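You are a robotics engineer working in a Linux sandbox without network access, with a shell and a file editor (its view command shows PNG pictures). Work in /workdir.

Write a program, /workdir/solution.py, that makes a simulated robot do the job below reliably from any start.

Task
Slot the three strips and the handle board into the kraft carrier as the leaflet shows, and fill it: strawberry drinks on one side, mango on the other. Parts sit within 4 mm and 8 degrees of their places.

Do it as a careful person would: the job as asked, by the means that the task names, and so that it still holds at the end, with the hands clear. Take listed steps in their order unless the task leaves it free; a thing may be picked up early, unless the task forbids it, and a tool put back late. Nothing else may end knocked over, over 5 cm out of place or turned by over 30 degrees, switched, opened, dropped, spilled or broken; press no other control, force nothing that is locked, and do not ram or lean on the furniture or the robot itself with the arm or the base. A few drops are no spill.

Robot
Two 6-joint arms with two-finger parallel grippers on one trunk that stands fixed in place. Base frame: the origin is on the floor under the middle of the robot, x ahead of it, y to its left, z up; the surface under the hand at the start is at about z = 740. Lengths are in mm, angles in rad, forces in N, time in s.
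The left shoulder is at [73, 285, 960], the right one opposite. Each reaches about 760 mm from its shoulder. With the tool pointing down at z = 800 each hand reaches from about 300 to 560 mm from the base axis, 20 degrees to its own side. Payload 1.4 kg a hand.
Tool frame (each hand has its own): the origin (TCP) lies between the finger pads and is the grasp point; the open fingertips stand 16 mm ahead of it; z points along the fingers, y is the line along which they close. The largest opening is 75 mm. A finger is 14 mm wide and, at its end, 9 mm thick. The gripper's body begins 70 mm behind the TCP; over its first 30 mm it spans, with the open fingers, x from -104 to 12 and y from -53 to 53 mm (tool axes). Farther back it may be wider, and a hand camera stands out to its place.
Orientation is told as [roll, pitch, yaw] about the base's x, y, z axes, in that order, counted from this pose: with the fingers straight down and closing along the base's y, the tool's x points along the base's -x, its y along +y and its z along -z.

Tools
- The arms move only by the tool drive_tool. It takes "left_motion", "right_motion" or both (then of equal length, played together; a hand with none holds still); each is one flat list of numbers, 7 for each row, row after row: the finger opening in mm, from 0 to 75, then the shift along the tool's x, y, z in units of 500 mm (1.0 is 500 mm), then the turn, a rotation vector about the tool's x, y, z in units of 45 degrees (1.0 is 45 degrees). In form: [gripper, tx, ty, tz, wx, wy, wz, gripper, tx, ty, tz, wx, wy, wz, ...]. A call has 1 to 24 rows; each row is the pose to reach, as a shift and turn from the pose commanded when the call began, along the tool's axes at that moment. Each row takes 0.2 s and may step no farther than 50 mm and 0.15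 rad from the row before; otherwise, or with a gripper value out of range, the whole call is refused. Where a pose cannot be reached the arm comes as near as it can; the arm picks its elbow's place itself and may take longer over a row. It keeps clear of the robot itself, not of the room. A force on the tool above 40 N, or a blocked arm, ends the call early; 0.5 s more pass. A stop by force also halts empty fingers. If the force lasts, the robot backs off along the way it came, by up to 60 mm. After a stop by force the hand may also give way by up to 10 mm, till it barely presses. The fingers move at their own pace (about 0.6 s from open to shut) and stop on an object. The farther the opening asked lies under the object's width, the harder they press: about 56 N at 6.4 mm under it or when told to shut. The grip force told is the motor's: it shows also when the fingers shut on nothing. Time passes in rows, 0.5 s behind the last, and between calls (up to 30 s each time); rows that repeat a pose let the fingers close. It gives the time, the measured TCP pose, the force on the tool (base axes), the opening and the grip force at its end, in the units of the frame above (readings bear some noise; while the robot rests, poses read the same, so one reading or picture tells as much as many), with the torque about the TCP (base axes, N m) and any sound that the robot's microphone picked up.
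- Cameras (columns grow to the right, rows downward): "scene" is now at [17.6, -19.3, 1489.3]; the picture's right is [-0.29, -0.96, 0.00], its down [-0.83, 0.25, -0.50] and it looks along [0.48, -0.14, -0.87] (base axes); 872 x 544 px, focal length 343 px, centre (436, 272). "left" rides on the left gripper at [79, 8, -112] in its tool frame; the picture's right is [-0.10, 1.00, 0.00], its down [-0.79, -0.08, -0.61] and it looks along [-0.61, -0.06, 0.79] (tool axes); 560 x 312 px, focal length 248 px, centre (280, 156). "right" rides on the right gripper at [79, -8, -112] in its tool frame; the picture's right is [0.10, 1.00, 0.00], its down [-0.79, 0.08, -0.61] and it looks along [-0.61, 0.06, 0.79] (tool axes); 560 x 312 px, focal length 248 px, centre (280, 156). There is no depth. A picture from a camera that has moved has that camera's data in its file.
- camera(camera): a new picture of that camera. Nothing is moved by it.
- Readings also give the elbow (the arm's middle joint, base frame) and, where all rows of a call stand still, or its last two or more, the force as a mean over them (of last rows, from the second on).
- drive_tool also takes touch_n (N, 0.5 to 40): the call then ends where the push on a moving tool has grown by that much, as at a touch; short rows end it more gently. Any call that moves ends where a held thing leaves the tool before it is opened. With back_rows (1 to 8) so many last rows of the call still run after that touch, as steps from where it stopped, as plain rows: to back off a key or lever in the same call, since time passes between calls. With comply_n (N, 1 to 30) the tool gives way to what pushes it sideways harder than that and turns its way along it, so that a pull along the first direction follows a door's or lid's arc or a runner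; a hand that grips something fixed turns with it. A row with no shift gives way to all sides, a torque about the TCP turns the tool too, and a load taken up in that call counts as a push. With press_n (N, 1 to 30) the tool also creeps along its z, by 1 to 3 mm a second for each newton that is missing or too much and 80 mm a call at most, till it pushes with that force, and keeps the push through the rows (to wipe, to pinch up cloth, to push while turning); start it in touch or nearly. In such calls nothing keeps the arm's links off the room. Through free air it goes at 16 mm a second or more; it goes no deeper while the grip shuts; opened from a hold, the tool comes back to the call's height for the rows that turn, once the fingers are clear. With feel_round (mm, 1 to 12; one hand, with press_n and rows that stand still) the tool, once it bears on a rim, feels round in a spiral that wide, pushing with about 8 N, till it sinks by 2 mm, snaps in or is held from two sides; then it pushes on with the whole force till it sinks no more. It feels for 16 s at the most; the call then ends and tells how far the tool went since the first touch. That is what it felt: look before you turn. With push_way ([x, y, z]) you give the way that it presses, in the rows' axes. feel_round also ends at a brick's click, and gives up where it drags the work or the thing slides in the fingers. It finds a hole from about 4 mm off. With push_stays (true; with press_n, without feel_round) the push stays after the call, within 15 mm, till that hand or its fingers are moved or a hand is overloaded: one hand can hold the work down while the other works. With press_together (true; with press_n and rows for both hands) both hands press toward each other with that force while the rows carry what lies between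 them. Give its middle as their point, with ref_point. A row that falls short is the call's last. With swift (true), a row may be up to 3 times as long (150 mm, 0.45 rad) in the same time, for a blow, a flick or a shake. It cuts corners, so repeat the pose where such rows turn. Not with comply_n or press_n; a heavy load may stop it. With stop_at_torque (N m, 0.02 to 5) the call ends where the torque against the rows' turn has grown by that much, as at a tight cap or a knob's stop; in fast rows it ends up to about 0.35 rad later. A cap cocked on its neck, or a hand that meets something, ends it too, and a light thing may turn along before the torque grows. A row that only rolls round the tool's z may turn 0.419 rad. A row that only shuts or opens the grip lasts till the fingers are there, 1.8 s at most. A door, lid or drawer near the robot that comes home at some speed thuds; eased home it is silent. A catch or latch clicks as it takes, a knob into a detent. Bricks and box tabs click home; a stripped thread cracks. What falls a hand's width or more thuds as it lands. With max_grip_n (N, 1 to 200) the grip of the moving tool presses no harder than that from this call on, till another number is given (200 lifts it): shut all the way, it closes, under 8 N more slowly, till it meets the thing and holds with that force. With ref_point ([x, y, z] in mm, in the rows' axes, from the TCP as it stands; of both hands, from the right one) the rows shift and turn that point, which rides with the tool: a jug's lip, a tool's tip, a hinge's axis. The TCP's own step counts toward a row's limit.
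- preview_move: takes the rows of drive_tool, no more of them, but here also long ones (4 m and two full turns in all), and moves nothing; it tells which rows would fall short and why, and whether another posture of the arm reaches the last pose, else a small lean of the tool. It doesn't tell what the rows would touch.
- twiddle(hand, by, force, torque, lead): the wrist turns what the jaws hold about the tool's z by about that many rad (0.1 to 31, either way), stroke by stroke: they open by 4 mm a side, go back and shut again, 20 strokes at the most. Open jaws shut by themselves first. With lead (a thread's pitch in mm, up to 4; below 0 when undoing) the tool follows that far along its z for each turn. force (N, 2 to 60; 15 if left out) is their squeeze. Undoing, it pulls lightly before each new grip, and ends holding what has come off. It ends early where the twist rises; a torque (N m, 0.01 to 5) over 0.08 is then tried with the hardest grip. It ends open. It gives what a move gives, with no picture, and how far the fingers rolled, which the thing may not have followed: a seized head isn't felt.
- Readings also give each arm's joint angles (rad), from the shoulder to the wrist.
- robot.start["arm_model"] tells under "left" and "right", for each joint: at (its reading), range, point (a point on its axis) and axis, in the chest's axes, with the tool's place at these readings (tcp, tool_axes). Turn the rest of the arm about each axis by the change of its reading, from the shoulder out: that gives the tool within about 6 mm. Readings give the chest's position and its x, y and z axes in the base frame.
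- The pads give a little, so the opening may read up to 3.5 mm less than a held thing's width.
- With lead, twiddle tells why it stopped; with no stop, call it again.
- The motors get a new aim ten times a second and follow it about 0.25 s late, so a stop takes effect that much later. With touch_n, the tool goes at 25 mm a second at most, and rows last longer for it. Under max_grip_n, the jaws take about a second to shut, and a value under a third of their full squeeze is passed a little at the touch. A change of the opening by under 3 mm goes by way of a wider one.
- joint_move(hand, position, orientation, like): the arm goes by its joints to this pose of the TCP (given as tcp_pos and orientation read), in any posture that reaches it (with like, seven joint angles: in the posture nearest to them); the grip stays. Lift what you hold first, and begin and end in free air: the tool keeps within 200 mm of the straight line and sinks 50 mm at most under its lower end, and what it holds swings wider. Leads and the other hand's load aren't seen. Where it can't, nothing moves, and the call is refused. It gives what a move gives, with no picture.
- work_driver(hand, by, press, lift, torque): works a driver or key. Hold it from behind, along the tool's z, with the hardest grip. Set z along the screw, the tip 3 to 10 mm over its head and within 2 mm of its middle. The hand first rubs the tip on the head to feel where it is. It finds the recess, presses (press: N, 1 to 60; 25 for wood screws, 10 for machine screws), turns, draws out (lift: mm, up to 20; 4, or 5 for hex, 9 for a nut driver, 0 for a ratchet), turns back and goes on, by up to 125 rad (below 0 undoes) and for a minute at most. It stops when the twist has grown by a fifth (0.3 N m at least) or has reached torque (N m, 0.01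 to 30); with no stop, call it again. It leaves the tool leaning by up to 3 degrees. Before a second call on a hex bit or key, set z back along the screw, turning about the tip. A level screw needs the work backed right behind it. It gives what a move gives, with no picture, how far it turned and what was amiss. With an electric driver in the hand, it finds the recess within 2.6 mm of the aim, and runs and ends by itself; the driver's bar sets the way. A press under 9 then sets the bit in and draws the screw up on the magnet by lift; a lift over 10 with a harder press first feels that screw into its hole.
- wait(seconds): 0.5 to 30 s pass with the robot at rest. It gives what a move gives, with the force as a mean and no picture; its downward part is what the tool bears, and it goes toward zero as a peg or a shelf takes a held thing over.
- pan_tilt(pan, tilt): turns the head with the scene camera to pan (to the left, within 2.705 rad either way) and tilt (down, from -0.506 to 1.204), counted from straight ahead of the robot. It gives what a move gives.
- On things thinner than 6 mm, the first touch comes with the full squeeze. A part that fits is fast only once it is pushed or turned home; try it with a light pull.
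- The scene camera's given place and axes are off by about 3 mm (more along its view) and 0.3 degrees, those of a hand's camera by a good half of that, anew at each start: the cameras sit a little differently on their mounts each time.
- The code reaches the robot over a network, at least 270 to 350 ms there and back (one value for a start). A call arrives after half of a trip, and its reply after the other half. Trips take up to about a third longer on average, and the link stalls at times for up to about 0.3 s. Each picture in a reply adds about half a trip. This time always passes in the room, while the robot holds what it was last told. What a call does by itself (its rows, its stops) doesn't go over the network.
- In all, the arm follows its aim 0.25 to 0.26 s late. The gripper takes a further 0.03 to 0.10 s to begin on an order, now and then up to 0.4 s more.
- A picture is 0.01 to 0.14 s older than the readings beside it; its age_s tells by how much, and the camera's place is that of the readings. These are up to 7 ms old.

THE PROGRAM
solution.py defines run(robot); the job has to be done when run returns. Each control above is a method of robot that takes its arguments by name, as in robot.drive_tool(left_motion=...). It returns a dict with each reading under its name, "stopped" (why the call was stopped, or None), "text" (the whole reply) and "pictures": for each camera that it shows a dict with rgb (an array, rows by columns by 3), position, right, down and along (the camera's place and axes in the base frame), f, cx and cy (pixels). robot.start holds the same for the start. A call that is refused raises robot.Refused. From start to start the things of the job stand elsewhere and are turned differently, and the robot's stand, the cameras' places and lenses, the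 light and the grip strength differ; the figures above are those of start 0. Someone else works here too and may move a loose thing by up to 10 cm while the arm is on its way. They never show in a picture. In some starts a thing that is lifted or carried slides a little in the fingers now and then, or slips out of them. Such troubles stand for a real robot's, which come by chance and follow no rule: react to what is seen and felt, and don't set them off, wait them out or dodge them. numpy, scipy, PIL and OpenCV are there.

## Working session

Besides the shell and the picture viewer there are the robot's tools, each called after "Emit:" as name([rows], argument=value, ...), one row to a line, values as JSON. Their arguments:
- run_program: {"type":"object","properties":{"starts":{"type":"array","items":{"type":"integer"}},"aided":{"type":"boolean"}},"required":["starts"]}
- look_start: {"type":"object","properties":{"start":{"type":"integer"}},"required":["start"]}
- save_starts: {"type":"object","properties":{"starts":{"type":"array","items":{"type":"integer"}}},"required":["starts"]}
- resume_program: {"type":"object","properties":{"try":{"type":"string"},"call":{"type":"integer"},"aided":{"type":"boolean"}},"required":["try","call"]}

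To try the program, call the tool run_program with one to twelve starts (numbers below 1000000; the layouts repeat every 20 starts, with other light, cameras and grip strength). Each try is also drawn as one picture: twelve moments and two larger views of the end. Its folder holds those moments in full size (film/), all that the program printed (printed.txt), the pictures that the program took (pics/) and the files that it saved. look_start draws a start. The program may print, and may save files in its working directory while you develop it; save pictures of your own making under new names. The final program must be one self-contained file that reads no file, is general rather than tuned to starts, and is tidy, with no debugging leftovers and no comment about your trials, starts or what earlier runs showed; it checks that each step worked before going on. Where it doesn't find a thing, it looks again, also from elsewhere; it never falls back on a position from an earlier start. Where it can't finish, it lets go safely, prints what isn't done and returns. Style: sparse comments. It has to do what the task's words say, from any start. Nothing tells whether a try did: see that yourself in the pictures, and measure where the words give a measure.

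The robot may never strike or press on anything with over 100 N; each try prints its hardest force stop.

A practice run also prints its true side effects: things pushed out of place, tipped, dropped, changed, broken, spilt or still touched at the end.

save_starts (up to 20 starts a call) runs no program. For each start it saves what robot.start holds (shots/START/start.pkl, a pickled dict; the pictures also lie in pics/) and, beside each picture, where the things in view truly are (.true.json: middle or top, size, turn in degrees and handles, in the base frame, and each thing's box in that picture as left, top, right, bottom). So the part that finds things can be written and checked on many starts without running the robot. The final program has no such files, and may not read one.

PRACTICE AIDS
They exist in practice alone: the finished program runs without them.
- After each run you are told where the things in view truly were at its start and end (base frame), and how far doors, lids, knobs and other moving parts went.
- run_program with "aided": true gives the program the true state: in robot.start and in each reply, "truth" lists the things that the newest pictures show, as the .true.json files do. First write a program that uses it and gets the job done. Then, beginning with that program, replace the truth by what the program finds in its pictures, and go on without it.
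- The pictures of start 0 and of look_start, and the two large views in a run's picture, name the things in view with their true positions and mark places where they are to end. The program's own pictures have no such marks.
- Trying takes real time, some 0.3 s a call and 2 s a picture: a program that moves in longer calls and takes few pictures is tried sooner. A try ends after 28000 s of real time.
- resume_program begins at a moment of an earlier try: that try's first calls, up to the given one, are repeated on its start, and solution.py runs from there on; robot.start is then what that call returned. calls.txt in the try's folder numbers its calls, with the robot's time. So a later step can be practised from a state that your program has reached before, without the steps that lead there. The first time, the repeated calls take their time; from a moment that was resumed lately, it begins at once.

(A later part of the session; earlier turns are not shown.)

```bash
cd /workdir; ls; wc -l src/*.py dev/*.py; cat mk.sh; cat src/head.py src/geom.py src/chain.py src/vis.py
```

```text
__pycache__
dev
mk.sh
old
pics
runs
shots
solution.py
src
start0
tmp
   145 src/arm.py
    56 src/chain.py
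   120 src/find.py
    55 src/geom.py
    24 src/head.py
   200 src/job.py
   163 src/shapes.py
   209 src/table.py
   236 src/vis.py
    79 src/world.py
    16 dev/a2.py
    55 dev/arm0.py
    40 dev/b1.py
    75 dev/base.py
    28 dev/e1.py
    21 dev/e2.py
    25 dev/e3.py
    70 dev/e4.py
    10 dev/e5.py
     8 dev/e6.py
    10 dev/f1.py
    22 dev/f2.py
    42 dev/f3.py
    80 dev/harness.py
    40 dev/kin.py
     4 dev/load.py
    12 dev/mont.py
     5 dev/ov.py
    25 dev/p1.py
    22 dev/plot.py
     8 dev/r1.py
     7 dev/s1.py
    16 dev/s2.py
    32 dev/t1.py
    17 dev/t2.py
    10 dev/t3.py
    17 dev/t4.py
    38 dev/tools.py
    29 dev/view.py
  2071 total
#!/bin/bash
cd /workdir; cat src/{head,geom,chain,vis,shapes,world,arm,find,table,job}.py "$@" > solution.py; python -m py_compile solution.py
"""Builds the drinks carrier (three strips, the handle board) and fills it with strawberry and mango drinks.

Things are found by fitting their edges to the pictures. A Kalman filter ties these fits to the arms' joint
readings, so that every part can be lined up by eye before it is lowered. Lengths are in mm, angles in rad.
"""
import heapq

import cv2
import numpy as np
from scipy.optimize import linear_sum_assignment
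from scipy.spatial.transform import Rotation

TABLE = 740.0
CARD, FLOOR, RIM = 3.0, 4.0, 50.0
SLOTS_X = (-43.0, 0.0, 43.0)
CELLS_X, CELLS_Y = (-65.0, -21.5, 21.5, 65.0), 22.0
FLAVOURS = ('strawberry', 'mango')
STATES = 160
DOWN = np.diag([-1.0, 1.0, -1.0])
X, Y, Z = np.eye(3)


class Trouble(Exception):
    pass


def turn(v):
    return Rotation.from_rotvec(np.asarray(v, float)).as_matrix()


def turn_vector(R):
    return Rotation.from_matrix(R).as_rotvec()


def pose(p=(0, 0, 0), R=np.eye(3)):
    T = np.eye(4)
    T[:3, :3], T[:3, 3] = R, p
    return T


def inverse(T):
    return pose(-T[:3, :3].T @ T[:3, 3], T[:3, :3].T)


def apply(T, P):
    return np.asarray(P, float) @ T[:3, :3].T + T[:3, 3]


def flat(x, y, yaw, z=TABLE):
    return pose((x, y, z), turn(Z * yaw))


def step(d):
    return pose(d[:3], turn(d[3:]))


def unstep(T):
    return np.r_[T[:3, 3], turn_vector(T[:3, :3])]


def yaw_of(T):
    return float(np.arctan2(T[1, 0], T[0, 0]))


def wrap(a, period=2 * np.pi):
    return (a + period / 2) % period - period / 2


def unit(v):
    return v / np.maximum(np.linalg.norm(v, axis=-1, keepdims=True), 1e-9)


def raised(T, height):
    return pose(Z * height) @ T


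def hand_pose(p, yaw, tilt=0.0, roll=0.0):
    """Fingers down and closing across the heading yaw; tilt points them forward along it."""
    return pose(p, Rotation.from_euler('ZYX', [yaw, -tilt, roll]).as_matrix() @ DOWN)


class Chain:
    """Kinematics of one arm, for many postures at once."""

    def __init__(self, start, hand):
        model = start['arm_model'][hand]
        self.used = [i for i, a in enumerate(model['axis']) if np.linalg.norm(a) > .5]
        chest = pose(start['chest position'], Rotation.from_matrix(np.transpose(start['chest axes'])).as_matrix())
        self.at = np.array(model['at'])[self.used]
        self.low, self.high = np.array(model['range'])[self.used].T
        self.points = apply(chest, np.array(model['point'])[self.used])
        self.axes = unit(np.array(model['axis'])[self.used]) @ chest[:3, :3].T
        self.tool = chest @ pose(model['tcp'], Rotation.from_matrix(np.transpose(model['tool_axes'])).as_matrix())

    def frames(self, q):
        """Tool poses, and a point on and the direction of each joint's axis."""
        q = np.atleast_2d(q)
        T, points, axes = np.tile(np.eye(4), (len(q), 1, 1)), [], []
        for p, a, angle in zip(self.points, self.axes, (q - self.at).T):
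            points.append(T[:, :3, :3] @ p + T[:, :3, 3])
            axes.append(T[:, :3, :3] @ a)
            K = np.cross(np.eye(3), a)
            S = np.tile(np.eye(4), (len(q), 1, 1))
            S[:, :3, :3] += np.sin(angle)[:, None, None] * K + (1 - np.cos(angle))[:, None, None] * (K @ K)
            S[:, :3, 3] = p - S[:, :3, :3] @ p
            T = T @ S
        return T @ self.tool, np.stack(points, 1), np.stack(axes, 1)

    def forward(self, q):
        return self.frames(q)[0][0]

    def solve(self, goals, seed=None, offset=0.0):
        """Joint angles for the poses, and how far inside the joints' ranges each lies (below 0: out of reach)."""
        goals = np.reshape(goals, (-1, 4, 4))
        if seed is None:
            q = np.tile([0, .6, 1.3, 1.0, np.pi / 2, 0], (len(goals), 1))
            way = goals[:, :3, 3] - 170 * goals[:, :3, 2] - 44 * goals[:, :3, 0] - self.points[0]
            bearing = np.arctan2(way[:, 1], way[:, 0])
            q[:, 0] = bearing * self.axes[0, 2]
            q[:, 5] = wrap(np.arctan2(-goals[:, 0, 1], goals[:, 1, 1]) - bearing) * -self.axes[0, 2]
        else:
            q = np.array(np.broadcast_to(seed, (len(goals), 6)))
        for _ in range(30):
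            T, points, axes = self.frames(q)
            miss = np.c_[goals[:, :3, 3] - T[:, :3, 3],
                         200 * turn_vector(goals[:, :3, :3] @ T[:, :3, :3].transpose(0, 2, 1))]
            if np.abs(miss).max() < .01:
                break
            Jt = np.concatenate([np.cross(axes, T[:, None, :3, 3] - points), 200 * axes], 2)
            d = np.linalg.solve(Jt @ Jt.transpose(0, 2, 1) + 30 * np.eye(6), Jt @ miss[..., None])[..., 0]
            q = np.clip(q + d / np.maximum(1, np.abs(d).max(1, keepdims=True) / .4), self.low - .1, self.high + .1)
            q[:, 2] = np.maximum(q[:, 2], .32)
        read = q - offset
        room = np.minimum(np.minimum(read - self.low, self.high - read).min(1), (read[:, 2] - .4) / 2)
        return q, np.where(np.abs(miss).max(1) < .3, room, -1)


class Prism:
    """Outlines in the frame's xy plane, drawn out from z0 to z1."""

    def __init__(self, loops, z0, z1, frame=np.eye(4)):
        self.loops = [np.array(l, float) for l in loops]
        self.a = np.vstack(self.loops)
        self.b = np.vstack([np.roll(l, -1, 0) for l in self.loops])
        self.z0, self.z1, self.frame = z0, z1, frame

    def edges(self, levels=None, uprights=True):
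        lift = lambda P, z: np.c_[P, np.full(len(P), z)]
        E = [np.stack([lift(self.a, z), lift(self.b, z)], 1) for z in levels or (self.z0, self.z1)]
        if uprights:
            E.append(np.stack([lift(self.a, self.z0), lift(self.a, self.z1)], 1))
        return apply(self.frame, np.vstack(E))

    def hides(self, eye, P):
        back = inverse(self.frame)
        P, eye = apply(back, P), apply(back, eye)
        d = eye - P
        d[np.abs(d[:, 2]) < 1e-6, 2] = 1e-6
        t = np.sort(np.c_[self.z0 + .02 - P[:, 2], self.z1 - .02 - P[:, 2]] / d[:, 2:], 1)
        t0, t1 = np.maximum(t[:, 0], .4 / np.linalg.norm(d, axis=1)), np.minimum(t[:, 1], 1)
        out = np.zeros(len(P), bool)
        k = np.flatnonzero(t1 > t0)
        s, u = P[k, :2] + d[k, :2] * t0[k, None], d[k, :2] * (t1 - t0)[k, None]
        e = self.b - self.a
        w = self.a[None] - s[:, None]
        den = u[:, None, 0] * e[:, 1] - u[:, None, 1] * e[:, 0]
        den[np.abs(den) < 1e-12] = 1e-12
        along = (w[..., 0] * e[:, 1] - w[..., 1] * e[:, 0]) / den
        across = (w[..., 0] * u[:, None, 1] - w[..., 1] * u[:, None, 0]) / den
        cut = (across >= 0) & (across < 1) & (along > 0)
        out[k] = (cut & (along < 1)).any(1) | (cut.sum(1) % 2 == 1)
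        return out


def rectangle(w, d, x=0.0, y=0.0):
    return [(x - w / 2, y - d / 2), (x + w / 2, y - d / 2), (x + w / 2, y + d / 2), (x - w / 2, y + d / 2)]


def pieces(edges, counts):
    """Cuts each edge into about so many pieces; gives their middles and (shortened) half spans."""
    n = np.rint(counts).astype(int)
    which = np.repeat(np.arange(len(edges)), n)
    k = np.arange(len(which)) - np.repeat(np.cumsum(n) - n, n)
    span = (edges[which, 1] - edges[which, 0]) / n[which, None]
    return edges[which, 0] + span * (k[:, None] + .5), span * .4


def camera_pose(pic):
    R = np.array([pic['right'], pic['down'], pic['along']], float).T
    return pose(pic['position'], Rotation.from_matrix(R).as_matrix())


class View:
    """A picture, its camera's pose T, and the mask of the pixels that the robot itself doesn't cover."""

    def __init__(self, pic, camera=None):
        self.camera, self.T, self.slopes = camera, camera.T if camera else camera_pose(pic), None
        self.f, self.c = pic['f'], np.array([pic['cx'], pic['cy']]) - .5
        self.rgb = np.ascontiguousarray(pic['rgb'][..., :3])
        self.tone = np.sqrt(self.rgb.astype(np.float32) + 8) * 22
        self.size = np.array(self.rgb.shape[1::-1])
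        self.free = np.ones(self.rgb.shape[:2], np.uint8)

    def pixels(self, P):
        C = apply(inverse(self.T), P)
        return C[..., :2] / np.maximum(C[..., 2:], 1.0) * self.f + self.c

    def rays(self, U):
        U = np.atleast_2d(U)
        return unit(np.c_[(U - self.c) / self.f, np.ones(len(U))] @ self.T[:3, :3].T)

    def on_level(self, U, z):
        d = self.rays(U)
        return self.T[:3, 3] + d * ((z - self.T[2, 3]) / np.minimum(d[:, 2], -1e-3))[:, None]

    def sample(self, image, U):
        flat_ = U.reshape(-1, U.shape[-2], 2).astype(np.float32)
        out = cv2.remap(image, flat_[..., 0], flat_[..., 1], cv2.INTER_LINEAR, borderMode=cv2.BORDER_REPLICATE)
        return out.reshape(U.shape[:-1] + image.shape[2:])

    def open_at(self, U):
        inside = ((U > 2) & (U < self.size - 3)).all(-1)
        I = np.clip(np.rint(U), 0, self.size - 1).astype(int)
        return inside & (self.free[I[..., 1], I[..., 0]] > 0)

    def cover(self, hulls=(), balls=(), rim=2):
        covered, back = np.zeros_like(self.free), inverse(self.T)
        for hull in hulls:
            if apply(back, hull)[:, 2].min() > 15:
                cv2.fillConvexPoly(covered, cv2.convexHull(np.rint(self.pixels(hull)).astype(np.int32)), 1)
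        for ball in balls:
            depth = apply(back, ball[:3])[2]
            if depth > ball[3] + 15:
                cv2.circle(covered, tuple(int(u) for u in self.pixels(ball[:3])), int(ball[3] * self.f / depth), 1, -1)
        self.free &= 1 - cv2.dilate(covered, np.ones((2 * rim + 1,) * 2))

    def unhidden(self, P, bodies):
        seen = np.ones(len(P), bool)
        for shape, T in bodies:
            back = inverse(T)
            eye, Q = apply(back, self.T[:3, 3]), apply(back, P)
            near = seen & (np.linalg.norm(np.cross(unit(Q - eye), shape.middle - eye), axis=1) < shape.radius)
            if near.any():
                seen[near] = ~shape.hides(eye, Q[near])
        return seen

    def marks(self, shape, T, others=(), piece=7.0):
        """Short visible pieces of the shape's edges: middles and half spans in the shape's frame."""
        E = shape.edges(apply(inverse(T), self.T[:3, 3]))
        depth = apply(inverse(self.T) @ T, E)[..., 2]
        size = np.linalg.norm(np.diff(self.pixels(apply(T, E)), axis=1)[:, 0], axis=1)
        keep = (depth.min(1) > 5) & (size > 1.5)
        mid, half = pieces(E[keep], np.clip(size[keep] / piece, 1, 60))
        P = apply(T, np.vstack([mid - half, mid + half]))
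        ok = self.open_at(self.pixels(P))
        ok[ok] = self.unhidden(P[ok], [(shape, T), *others])
        ok = ok.reshape(2, -1).all(0)
        return mid[ok], half[ok]

    def normals(self, T, mid, half):
        U = self.pixels(apply(T, mid))
        t = self.pixels(apply(T, mid + half)) - U
        return U, t, unit(t[:, ::-1] * [-1, 1])

    def edge_profiles(self, U, t, n, reach):
        """Edge strength across each mark, in half pixels from -reach to reach."""
        s = np.arange(-2 * reach - 1, 2 * reach + 2) / 2
        grid = U[:, None, None] + np.linspace(-1, 1, 5)[:, None, None] * t[:, None, None] + s[:, None] * n[:, None, None]
        colour = self.sample(self.tone, grid).mean(1)
        colour = cv2.GaussianBlur(colour, (5, 1), .9)
        g = colour[:, 2:] - colour[:, :-2]
        grey = g.mean(-1, keepdims=True)
        strength = np.sqrt(grey[..., 0] ** 2 + 1.5 * ((g - grey) ** 2).sum(-1))
        return strength * self.open_at(grid[:, 2, 1:-1])

    def jacobian(self, T, mid, n):
        M = inverse(self.T) @ T
        C = apply(M, mid)
        g = np.c_[n, -(n * C[:, :2]).sum(1) / C[:, 2]] * (self.f / C[:, 2:]) @ M[:3, :3]
        return np.c_[g, np.cross(mid, g)]

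    def slope_maps(self):
        if self.slopes is None:
            soft = cv2.GaussianBlur(self.tone, (0, 0), .7)
            gx, gy = (cv2.Sobel(soft, cv2.CV_32F, a, 1 - a) / 8 for a in (1, 0))
            maps = []
            for a in np.arange(12) * np.pi / 12:
                on = np.linalg.norm(gx * np.cos(a) + gy * np.sin(a), axis=2)
                off = np.linalg.norm(gy * np.cos(a) - gx * np.sin(a), axis=2)
                g = np.maximum(on - 1.5 * off, 0).astype(np.float32)
                g = cv2.dilate(g / (g + 12), np.ones((2, 2)))
                maps.append(cv2.GaussianBlur(g - cv2.blur(g, (15, 15)), (0, 0), 1.0))
            self.slopes = np.array(maps)
        return self.slopes


def peaks(strength, reach, keep=6):
    a, b, c = strength[:, :-2], strength[:, 1:-1], strength[:, 2:]
    height = np.where((b > a) & (b >= c) & (a > 0) & (c > 0), b, 0)
    where = (np.arange(1, strength.shape[1] - 1) + .5 * (a - c) / np.minimum(a - 2 * b + c, -1e-6)) / 2 - reach
    best = np.argsort(-height, 1)[:, :keep]
    height = np.take_along_axis(height, best, 1)
    return np.where(height > 0, np.take_along_axis(where, best, 1), 1e3), height ** 2 / (height ** 2 + 36)


class Fit:
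    """A fitted pose; share is the part of its count edge marks that met an edge, info and pull feed the filter."""

    def __init__(self, T, score=-1e3, share=0.0, count=0, info=None, pull=None):
        self.T, self.score, self.share, self.count, self.info, self.pull = T, score, share, count, info, pull


def refine(view, shape, T, prior, root, others=(), reaches=(5, 3, 2)):
    """Fits the pose T to the picture's edges; root's columns are the one-sigma steps from prior."""
    weight = np.linalg.pinv(root)
    for reach in reaches:
        mid, half = view.marks(shape, T, others)
        if len(mid) < 4:
            return Fit(T)
        U, t, n = view.normals(T, mid, half)
        S, W = peaks(view.edge_profiles(U, t, n, reach), reach, min(6, 2 * reach))
        J, away = view.jacobian(T, mid, n), unstep(inverse(prior) @ T)
        A, x0, x = J @ root, weight @ away, np.zeros(root.shape[1])
        for sigma in np.geomspace(reach * .4, .5, 8):
            r = S - (A @ x)[:, None]
            like = W * np.exp(-.5 * (r / sigma) ** 2)
            like /= like.sum(1, keepdims=True) + .15
            sure, k = like.sum(1), .4 / sigma ** 2
            x += np.linalg.solve(k * A.T @ (A * sure[:, None]) + np.eye(len(x)), k * A.T @ (like * r).sum(1) - x0 - x)
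        T = T @ step(root @ x)
    hit = (W * np.exp(-.5 * ((S - (A @ x)[:, None]) / .6) ** 2)).max(1)
    info = k * J.T @ (J * sure[:, None])
    return Fit(T, hit.sum() - .3 * len(hit) - .5 * ((x0 + x) ** 2).sum(), hit.mean(), len(hit),
               info, k * J.T @ (like * S).sum(1) + info @ away)


def search(view, shape, T, root, others=(), reach=24, tries=4):
    """Finds a shape whose picture may lie up to reach pixels from where T puts it."""
    mid, half = view.marks(shape, T, others, 5.0)
    if len(mid) < 6:
        return Fit(T)
    U, t, n = view.normals(T, mid, half)
    maps, centre, found = view.slope_maps() * view.free, U.mean(0), []
    pad = reach + 40
    maps = np.pad(maps, ((0, 0), (pad, pad), (pad, pad)))
    radius = np.sqrt(((U - centre) ** 2).sum(1).mean())
    notch = min(2.5 / radius, .06)
    rolls = notch * np.arange(-int(reach / view.f / notch), int(reach / view.f / notch) + 1)
    for roll in rolls:
        for zoom in (1 - notch, 1, 1 + notch):
            V = centre + zoom * (U - centre) @ turn(Z * roll)[:2, :2].T
            I = np.clip(np.rint(V), -39, view.size + 38).astype(int) + pad - reach
            kind = np.rint((np.arctan2(n[:, 1], n[:, 0]) + roll) / np.pi * 12).astype(int) % 12
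            total = sum(maps[k, v:v + 2 * reach + 1, u:u + 2 * reach + 1] for k, (u, v) in zip(kind, I))
            for v, u in np.argwhere((total == cv2.dilate(total, np.ones((5, 5)))) & (total >= .7 * total.max())):
                found.append((total[v, u], V + (u - reach, v - reach)))
    found.sort(key=lambda f: -f[0])
    fits, used = [], []
    for _, V in found:
        if all(np.abs(V - other).mean() > 2.5 for other in used):
            used.append(V)
            G = T
            for _ in range(3):
                A = np.vstack([view.jacobian(G, mid, np.tile(e, (len(mid), 1))) for e in np.eye(2)]) @ root
                x0, k = np.linalg.pinv(root) @ unstep(inverse(T) @ G), 2.0 / len(mid)
                r = (V - view.pixels(apply(G, mid))).T.ravel()
                G = G @ step(root @ np.linalg.solve(k * A.T @ A + np.eye(len(x0)), k * A.T @ r - x0))
            fits.append(refine(view, shape, G, T, root, others, (7, 5, 3, 2)))
            if len(fits) == tries:
                break
    return max(fits, key=lambda f: f.score)
```

```bash
cd /workdir; cat src/shapes.py src/world.py src/arm.py
```

```text
def slab(a, b, c, at=(0, 0, 0), rounded=0.0):
    """A collision box with full sizes a, b, c, standing on the point at; its upright edges may be rounded."""
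    return np.r_[at[0], at[1], at[2] + c / 2, a / 2 - rounded, b / 2 - rounded, c / 2, rounded]


def gap(shape, T, P):
    """Distances of points from the slabs of a shape at T."""
    d = np.abs(apply(inverse(T), P)[:, None] - shape.slabs[:, :3]) - shape.slabs[:, 3:6]
    sideways = np.linalg.norm(np.maximum(d[..., :2], 0), axis=-1) - shape.slabs[:, 6]
    return np.hypot(np.maximum(sideways, 0), np.maximum(d[..., 2], 0)).min(1)


def beads(line, spacing, radius=0.0):
    line, out = np.array(line, float), []
    for a, b in zip(line, line[1:]):
        out.append(np.linspace(a, b, int(np.linalg.norm(b - a) / spacing) + 1, endpoint=False))
    out = np.vstack(out + [line[-1]])
    return np.c_[out, np.full(len(out), radius)]


class Shape:
    """Solids that hide, edges to be seen, slabs to keep clear of and balls that stand for it when it is carried."""

    def __init__(self, solids, edges, slabs=(), balls=None):
        self.solids, self.lines, self.slabs, self.balls = solids, np.vstack(edges), np.array(slabs), balls
        corners = self.lines.reshape(-1, 3)
        self.middle = (corners.min(0) + corners.max(0)) / 2
        self.radius = np.linalg.norm(corners - self.middle, axis=1).max() + 1
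        if len(slabs):
            reach = self.slabs[:, 3:6] + self.slabs[:, 6:] * (1, 1, 0)
            low, high = (self.slabs[:, :3] - reach).min(0), (self.slabs[:, :3] + reach).max(0)
            self.box = (low + high) / 2, (high - low) / 2

    def edges(self, eye):
        return self.lines

    def hides(self, eye, P):
        return np.any([np.zeros(len(P), bool)] + [s.hides(eye, P) for s in self.solids], 0)


class Bottle(Shape):
    profile = np.array([(0, 16.5), (3, 19), (56, 19), (62, 18), (68, 15.5), (74, 11), (77.9, 11), (78, 12), (84, 12)])
    label = (16, 54)

    def __init__(self):
        rings = [self.ring(z) for z in (*self.label, 78, 84)]
        self.skin = np.vstack([self.ring(z, 32) for z in self.profile[:6, 0]])
        super().__init__([], [np.stack([r, np.roll(r, 1, 0)], 1) for r in rings],
                         [slab(38, 38, 63, rounded=19), slab(32, 32, 70, rounded=16), slab(24, 24, 84, rounded=12)],
                         beads([(0, 0, 15), (0, 0, 65)], 12, 21))
        self.middle, self.radius = Z * 42, 47

    def ring(self, z, n=16):
        a = np.arange(n) * 2 * np.pi / n
        r = np.interp(z, *self.profile.T) * (1 + 3.3 / n ** 2)
        return np.c_[r * np.cos(a), r * np.sin(a), np.full(n, z)]

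    def edges(self, eye):
        ahead = unit(self.middle - eye)
        side = unit(np.cross(ahead, (.1, .2, 1)))
        d = self.skin - eye
        shadow = 1e3 * np.c_[d @ side, d @ np.cross(ahead, side)] / np.maximum(d @ ahead, 1)[:, None]
        rim = self.skin[cv2.convexHull(shadow.astype(np.float32), returnPoints=False)[:, 0]]
        rim = np.stack([rim, np.roll(rim, 1, 0)], 1)
        return np.vstack([self.lines, rim[rim[..., 2].max(1) < self.profile[5, 0]]])

    def hides(self, eye, P):
        d = unit(eye - P)
        nearest = ((self.middle - P) * d).sum(1, keepdims=True)
        t = np.maximum(nearest + np.linspace(-46, 46, 40), 1)
        Q = P[:, None] + t[..., None] * d[:, None]
        return (np.hypot(Q[..., 0], Q[..., 1]) < np.interp(Q[..., 2], *self.profile.T, 0, 0) - .5).any(1)


class Group(Shape):
    def __init__(self, parts):
        super().__init__([], [apply(T, shape.lines) for shape, T in parts], parts[0][0].slabs)
        self.parts = parts

    def hides(self, eye, P):
        return np.any([shape.hides(apply(inverse(T), eye), apply(inverse(T), P)) for shape, T in self.parts], 0)


def card(half_outline, slabs, holes=()):
    """A piece of card that stands on its lower edge, its length along x."""
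    outline = half_outline + [(-x, z) for x, z in half_outline[::-1]]
    solid = Prism([outline, *holes], -CARD / 2, CARD / 2, pose(R=turn(X * np.pi / 2)))
    return Shape([solid], [solid.edges()], slabs, beads([(x, 0, z) for x, z in outline + outline[:1]], 10, 2))


def carrier_shape():
    outer, inner = rectangle(178, 91), rectangle(173, 86)
    walls = Prism([outer, inner], 0, RIM)
    ribs = Prism([rectangle(3, 5.5, x + a, y) for x in SLOTS_X for a in (-3.25, 3.25) for y in (-40.25, 40.25)], FLOOR, 44)
    edges = [walls.edges([RIM], False), Prism([outer], 0, RIM).edges([0]), Prism([inner], FLOOR, RIM).edges([FLOOR])]
    return Shape([walls, ribs], edges, [slab(178, 91, RIM)])


def block_shape(a, b, c):
    solid = Prism([rectangle(a, b)], 0, c)
    return Shape([solid], [solid.edges()], [slab(a, b, c)])


def leaflet_shape():
    solid = Prism([rectangle(420, 297, 0, 148.5)], -1, 0, pose(R=turn(X * np.radians(63))))
    steps = [slab(420, 200 - .51 * z, 15, (0, 100 + .255 * z, z)) for z in range(0, 270, 15)]
    return Shape([solid], [solid.edges([0], False)], steps + [slab(1500, 40, 500, (0, 225, 0))])


CARRIER, RACK, STAND, LEAFLET = carrier_shape(), block_shape(104, 120, 18), block_shape(190, 24, 18), leaflet_shape()
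BOTTLE = Bottle()
STRIP = card([(42, 0), (42, 54), (4.5, 54), (1.75, 50), (1.75, 27)], [slab(84, CARD, 54)])
BOARD = card([(1.75, 27), (1.75, 0), (41.25, 0), (41.25, 27), (44.75, 27), (44.75, 0), (85, 0), (85, 54), (58, 54), (45, 108)],
             [slab(170, CARD, 54), slab(116, CARD, 72), slab(107, CARD, 90), slab(98, CARD, 108)],
             [[(-24, 76), (24, 76), (31, 82), (31, 90), (24, 96), (-24, 96), (-31, 90), (-31, 82)]])
RACKED = [pose((0, y, FLOOR)) for y in (-45, 0, 45)]
FULL_RACK = Group([(RACK, np.eye(4))] + [(STRIP, T) for T in RACKED])
FULL_STAND = Group([(STAND, np.eye(4)), (BOARD, pose(Z * FLOOR))])

# A finger in the tool frame, y counted outward from its pad: what its camera sees of it, and its sections along z.
FINGER_BACK = np.array([(7.2, 1.7, 14.3), (7.17, 4.69, -1.79), (7.43, 6.64, -13.93), (7.8, 9.87, -22.79),
                        (7.8, 13.66, -31.8), (7.91, 20.72, -48.95)])
FINGER_PAD = np.array([(7.2, 1.7, 14.3), (5.32, 0, 14.69), (-4.65, -.13, 14.34), (-17.36, -.36, -1.69),
                       (-28.84, .4, -14.86), (-42.29, 1.32, -29.87)])
FINGER_CUTS = np.array([[(x, y, z) for x in (near, far) for y in (inner, outer)] for z, near, far, inner, outer in
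                        [(15, 6, -5, 0, 2), (-1, 7, -22, 0, 4.7), (-14, 7.5, -35, 0, 6.7), (-29, 8, -50, 1, 13),
                         (-44, 8, -91, 2, 19), (-62, 8, -91, 3, 23)]], float)
WRIST = np.array([(-44, 0, -125, 42), (25, 0, -115, 25), (55, 0, -125, 25), (91, 0, -128, 36)])


def both_fingers(points, width):
    points = points + Y * width / 2
    return np.concatenate([points, points * (1, -1, 1)])


def finger_shape(width):
    return Shape([], [both_fingers(np.stack([line[:-1], line[1:]], 1), width) for line in (FINGER_BACK, FINGER_PAD)])


def hand_hulls(width):
    fingers = both_fingers(np.concatenate([FINGER_CUTS[:-1], FINGER_CUTS[1:]], 1), width)
    return [*fingers, np.array([(x, y, z) for x in (-104, 12) for y in (-57, 57) for z in (-53, -100)], float)]


def hand_balls(width):
    finger = np.vstack([beads(FINGER_CUTS[:, k], 7)[:, :3] for k in range(4)])
    fingers = both_fingers(finger, width)
    body = [(x, y, -82, 20) for x in np.linspace(-88, -4, 4) for y in np.linspace(-40, 40, 4)]
    return np.vstack([np.c_[fingers, np.zeros(len(fingers))], body, WRIST])


def hand_bulk(width):
    body = [(x, y, -78, 36) for x in (-76, -16) for y in (-30, 30)]
    fingers = both_fingers(np.array([(-5, 2, 0), (-18, 8, -32), (-50, 8, -45)]), width)
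    return np.vstack([body, np.c_[fingers, [16, 25, 25] * 2], WRIST])


def carried(T, balls):
    """The balls as each of the poses T carries them."""
    P = balls[:, :3] @ T[:, :3, :3].transpose(0, 2, 1) + T[:, None, :3, 3]
    return np.dstack([P, np.broadcast_to(balls[:, 3], P.shape[:2])])


class Belief:
    """A Kalman filter over everything that is uncertain: joints, camera mounts and the poses of things."""

    def __init__(self):
        self.x, self.P, self.bodies = np.zeros(STATES), np.zeros((STATES, STATES)), []
        self.used = 0

    def reserve(self, sigma):
        block = np.arange(self.used, self.used + len(sigma))
        self.used += len(sigma)
        self.P[block, block] = np.square(sigma)
        return block

    def learn(self, J, info, pull, floor=0.0):
        """Takes in a measurement of J @ error, given in information form."""
        S = J @ self.P @ J.T + floor
        K = self.P @ J.T @ np.linalg.inv(np.eye(len(J)) + info @ S)
        self.x += K @ pull
        self.P -= K @ info @ J @ self.P
        self.P = (self.P + self.P.T) / 2
        for body in self.bodies:
            body.local = body.local @ step(self.x[body.block])
            self.x[body.block] = 0


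def sigmas(x, y, z, roll, pitch, yaw):
    """Millimetres and degrees as one vector of mm and rad."""
    return np.r_[x, y, z, np.radians([roll, pitch, yaw])]


def carry(T):
    """Maps a small step of a frame to the step of a frame that rides on it at T."""
    A, Rt = np.zeros((6, 6)), T[:3, :3].T
    A[:3, :3] = A[3:, 3:] = Rt
    A[:3, 3:] = Rt @ np.cross(T[:3, 3], np.eye(3))
    return A


class Body:
    """An uncertain pose, on its own or riding on a parent (a hand or another body)."""

    def __init__(self, belief, shape=None):
        self.belief, self.shape, self.block = belief, shape, belief.reserve(np.zeros(6))
        self.parent, self.local, self.known = None, np.eye(4), False
        belief.bodies.append(self)

    @property
    def T(self):
        return self.parent.T @ self.local if self.parent else self.local

    def jacobian(self):
        J = carry(self.local) @ self.parent.jacobian() if self.parent else np.zeros((6, STATES))
        J[:, self.block] += np.eye(6)
        return J

    def against(self, other):
        return self.jacobian() - carry(inverse(other.T) @ self.T) @ other.jacobian()

    def put(self, T, sigma, parent=None):
        self.parent, self.local, self.known = parent, T, True
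        self.belief.P[self.block] = self.belief.P[:, self.block] = 0
        self.loosen(sigma)

    def loosen(self, sigma, about=(0, 0, 0)):
        A = carry(pose(-np.array(about, float))) * sigma
        self.belief.P[np.ix_(self.block, self.block)] += A @ A.T

    def hand_to(self, parent):
        F = np.eye(STATES)
        F[self.block] = self.against(parent) if parent else self.jacobian()
        self.parent, self.local = parent, inverse(parent.T) @ self.T if parent else self.T
        self.belief.P = F @ self.belief.P @ F.T

    def tie(self, other, T, sigma):
        """Learns that this body is at T on the other one."""
        info = np.diag(1 / np.square(sigma))
        self.belief.learn(self.against(other), info, info @ unstep(inverse(self.T) @ other.T @ T))


class Arm:
    """One arm: where its hand truly is, and moves that make up for the friction in its joints."""
    PLAY = np.array([2, 3, 3, 3, 3, 4]) * 1e-3

    def __init__(self, robot, belief, hand):
        self.robot, self.belief, self.hand = robot, belief, hand
        self.side = 1 if hand == 'left' else -1
        self.chain, self.load, self.grip = Chain(robot.start, hand), None, 75.0
        self.rest = hand_pose((235, 360 * self.side, 985), .3 * self.side, .1)
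        self.offset = belief.reserve([.02, .02, .02, .025, .025, .05])
        self.play, self.lash = belief.reserve(self.PLAY), belief.reserve([.003])[0]
        self.band = np.array([4.5, 11, 7.5, 6, 7.5, 6.5]) * 1e-3
        self.read, self.flank, self.cached = np.array(robot.start[hand + '_joint angles'])[self.chain.used], 0.0, None
        self.note(robot.start)
        self.aim = self.read.copy()
        self.mount = inverse(self.chain.forward(self.read)) @ camera_pose(robot.start['pictures'][hand])
        self.camera, self.fingers = Body(belief), Body(belief)
        self.fingers.put(np.eye(4), np.zeros(6), self)
        self.camera.put(self.mount, sigmas(1.5, 1.5, 1.8, .17, .17, .17), self)

    @property
    def q(self):
        x = self.belief.x
        return self.read + x[self.offset] + x[self.play] - np.eye(6)[0] * x[self.lash] * self.flank

    def frames(self):
        q = self.q
        if self.cached is None or (self.cached[0] != q).any():
            self.cached = q, [part[0] for part in self.chain.frames(q)]
        return self.cached[1]

    @property
    def T(self):
        return self.frames()[0]

    def jacobian(self):
        T, points, axes = self.frames()
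        joints = np.vstack([(np.cross(axes, T[:3, 3] - points) @ T[:3, :3]).T, (axes @ T[:3, :3]).T])
        J = np.zeros((6, STATES))
        J[:, self.offset] = J[:, self.play] = joints
        J[:, self.lash] = -joints[:, 0] * self.flank
        return J

    def bulk(self, q):
        """Balls (x, y, z, radius) round the links and the hand, for each posture."""
        T, points, _ = self.chain.frames(q)
        links = [points[:, i] + (points[:, i + 1] - points[:, i]) * t
                 for i, n in enumerate((1, 4, 4, 1, 1)) for t in np.arange(n) / n]
        hand = carried(T, hand_bulk(self.width))
        return np.concatenate([np.dstack([np.stack(links, 1), np.full((len(T), len(links)), 48)]), hand], 1)

    def unsettle(self, amount):
        """Forgets part of what is known of the joints' play."""
        keep, belief = np.exp(-.5 * amount ** 2), self.belief
        belief.x[self.play] *= keep
        belief.P[self.play] *= keep
        belief.P[:, self.play] *= keep
        belief.P[self.play, self.play] += (1 - keep ** 2) * self.PLAY ** 2

    def note_pose(self, T):
        read = self.chain.solve(T, self.read)[0][0]
        moved, self.read = read - self.read, read
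        self.flank = np.clip(self.flank + moved[0] / .0035, -1, 1)
        self.unsettle(np.linalg.norm(moved) / .5 + min(.2, 40 * np.abs(moved).max()))

    def note(self, reply):
        R = Rotation.from_euler('xyz', reply[self.hand + '_orientation']).as_matrix()
        self.note_pose(pose(reply[self.hand + '_tcp_pos'], R @ DOWN))
        self.width = reply[self.hand + '_gripper_width']

    def solve(self, goals):
        """True joint angles for the poses, and the room that is left to the joints' limits."""
        return self.chain.solve(goals, offset=self.belief.x[self.offset])

    def send(self, aims, **options):
        """Commands rows of joint angles; returns whether they ran through."""
        for first in range(0, len(aims), 24):
            part, back = aims[first:first + 24], inverse(self.chain.forward(self.aim))
            rows = [[self.grip, *unstep(back @ T) / np.repeat([500, np.pi / 4], 3)] for T in self.chain.frames(part)[0]]
            reply = self.robot.drive_tool(**{self.hand + '_motion': np.ravel(rows).tolist()}, **options)
            self.note(reply)
            self.aim = part[-1].copy()
            if reply['stopped'] or 'out of reach' in reply['text']:
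                self.aim = self.read.copy()
                return False
        return True

    def paced(self, aims):
        """The same rows, with more put in wherever a step is too long for one row."""
        aims = np.vstack([self.aim, aims])
        T, out = self.chain.frames(aims)[0], []
        for a, b, A, B in zip(aims, aims[1:], T, T[1:]):
            d = unstep(inverse(A) @ B)
            n = int(max(np.linalg.norm(d[:3]) / 45, np.linalg.norm(d[3:]) / .14)) + 1
            out.append(np.linspace(a, b, n + 1)[1:])
        return np.vstack(out)

    def follow(self, path, free=True, **options):
        """Runs along true joint angles; each joint's aim leads it by its dead band."""
        start, lash, x = self.read, abs(self.belief.x[self.lash]), self.belief.x
        last, way, aims = self.q, np.zeros(6), []
        rest = start + np.clip(self.aim - start, -self.band, self.band)
        for q in path:
            moving = np.abs(q - last) > .0009
            last, way = np.where(moving, q, last), np.where(moving, np.sign(q - last), way)
            aim = last - x[self.offset] - x[self.play] + way * (self.band + np.eye(6)[0] * lash)
            aims.append(np.where(way == 0, rest, aim))
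        if not self.send(self.paced(aims), **options):
            return False
        if free:
            lead = self.aim - self.read
            ran = (np.abs(self.read - start) > .003) & (way != 0)
            miss = np.where(ran, lead - way * self.band, lead - np.clip(lead, -1.3 * self.band, 1.3 * self.band))
            small = np.clip(miss, -.005, .005)
            self.aim -= miss - .7 * small
            self.band = np.clip(self.band + .12 * way * small * ran, .002, .016)
        return True

    def slide(self, goal, pace=25.0, **options):
        """Moves the hand along a straight line, pace mm to the row."""
        T = self.T
        d = unstep(inverse(T) @ goal)
        rows = int(max(np.linalg.norm(d[:3]) / pace, np.linalg.norm(d[3:]) / .08)) + 1
        t = np.linspace(0, 1, rows + 1 + (rows > 1))[1:]
        poses = np.array([T @ step(d * s) for s in .5 * t + .25 * (1 - np.cos(np.pi * t))])
        return self.follow(self.chain.solve(poses, self.q)[0], **options)

    def miss(self, goal, point=(0, 0, 0)):
        """How far the point of the hand, and things 40 mm round it, are from where the pose goal puts them."""
        d = unstep(inverse(self.T @ pose(point)) @ goal @ pose(point))
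        return np.hypot(np.linalg.norm(d[:3]), 40 * np.linalg.norm(d[3:]))

    def settle(self, goal, within=.7, tries=3, pace=25.0, point=(0, 0, 0)):
        for _ in range(tries):
            if self.miss(goal, point) < within or not self.slide(goal, pace):
                break

    def jaws(self, opening, **options):
        self.grip = float(opening)
        self.send(self.aim[None], **options)

    def holding(self, shape):
        return 17 < self.width < 40 if shape is BOTTLE else .45 < self.width < 5
```

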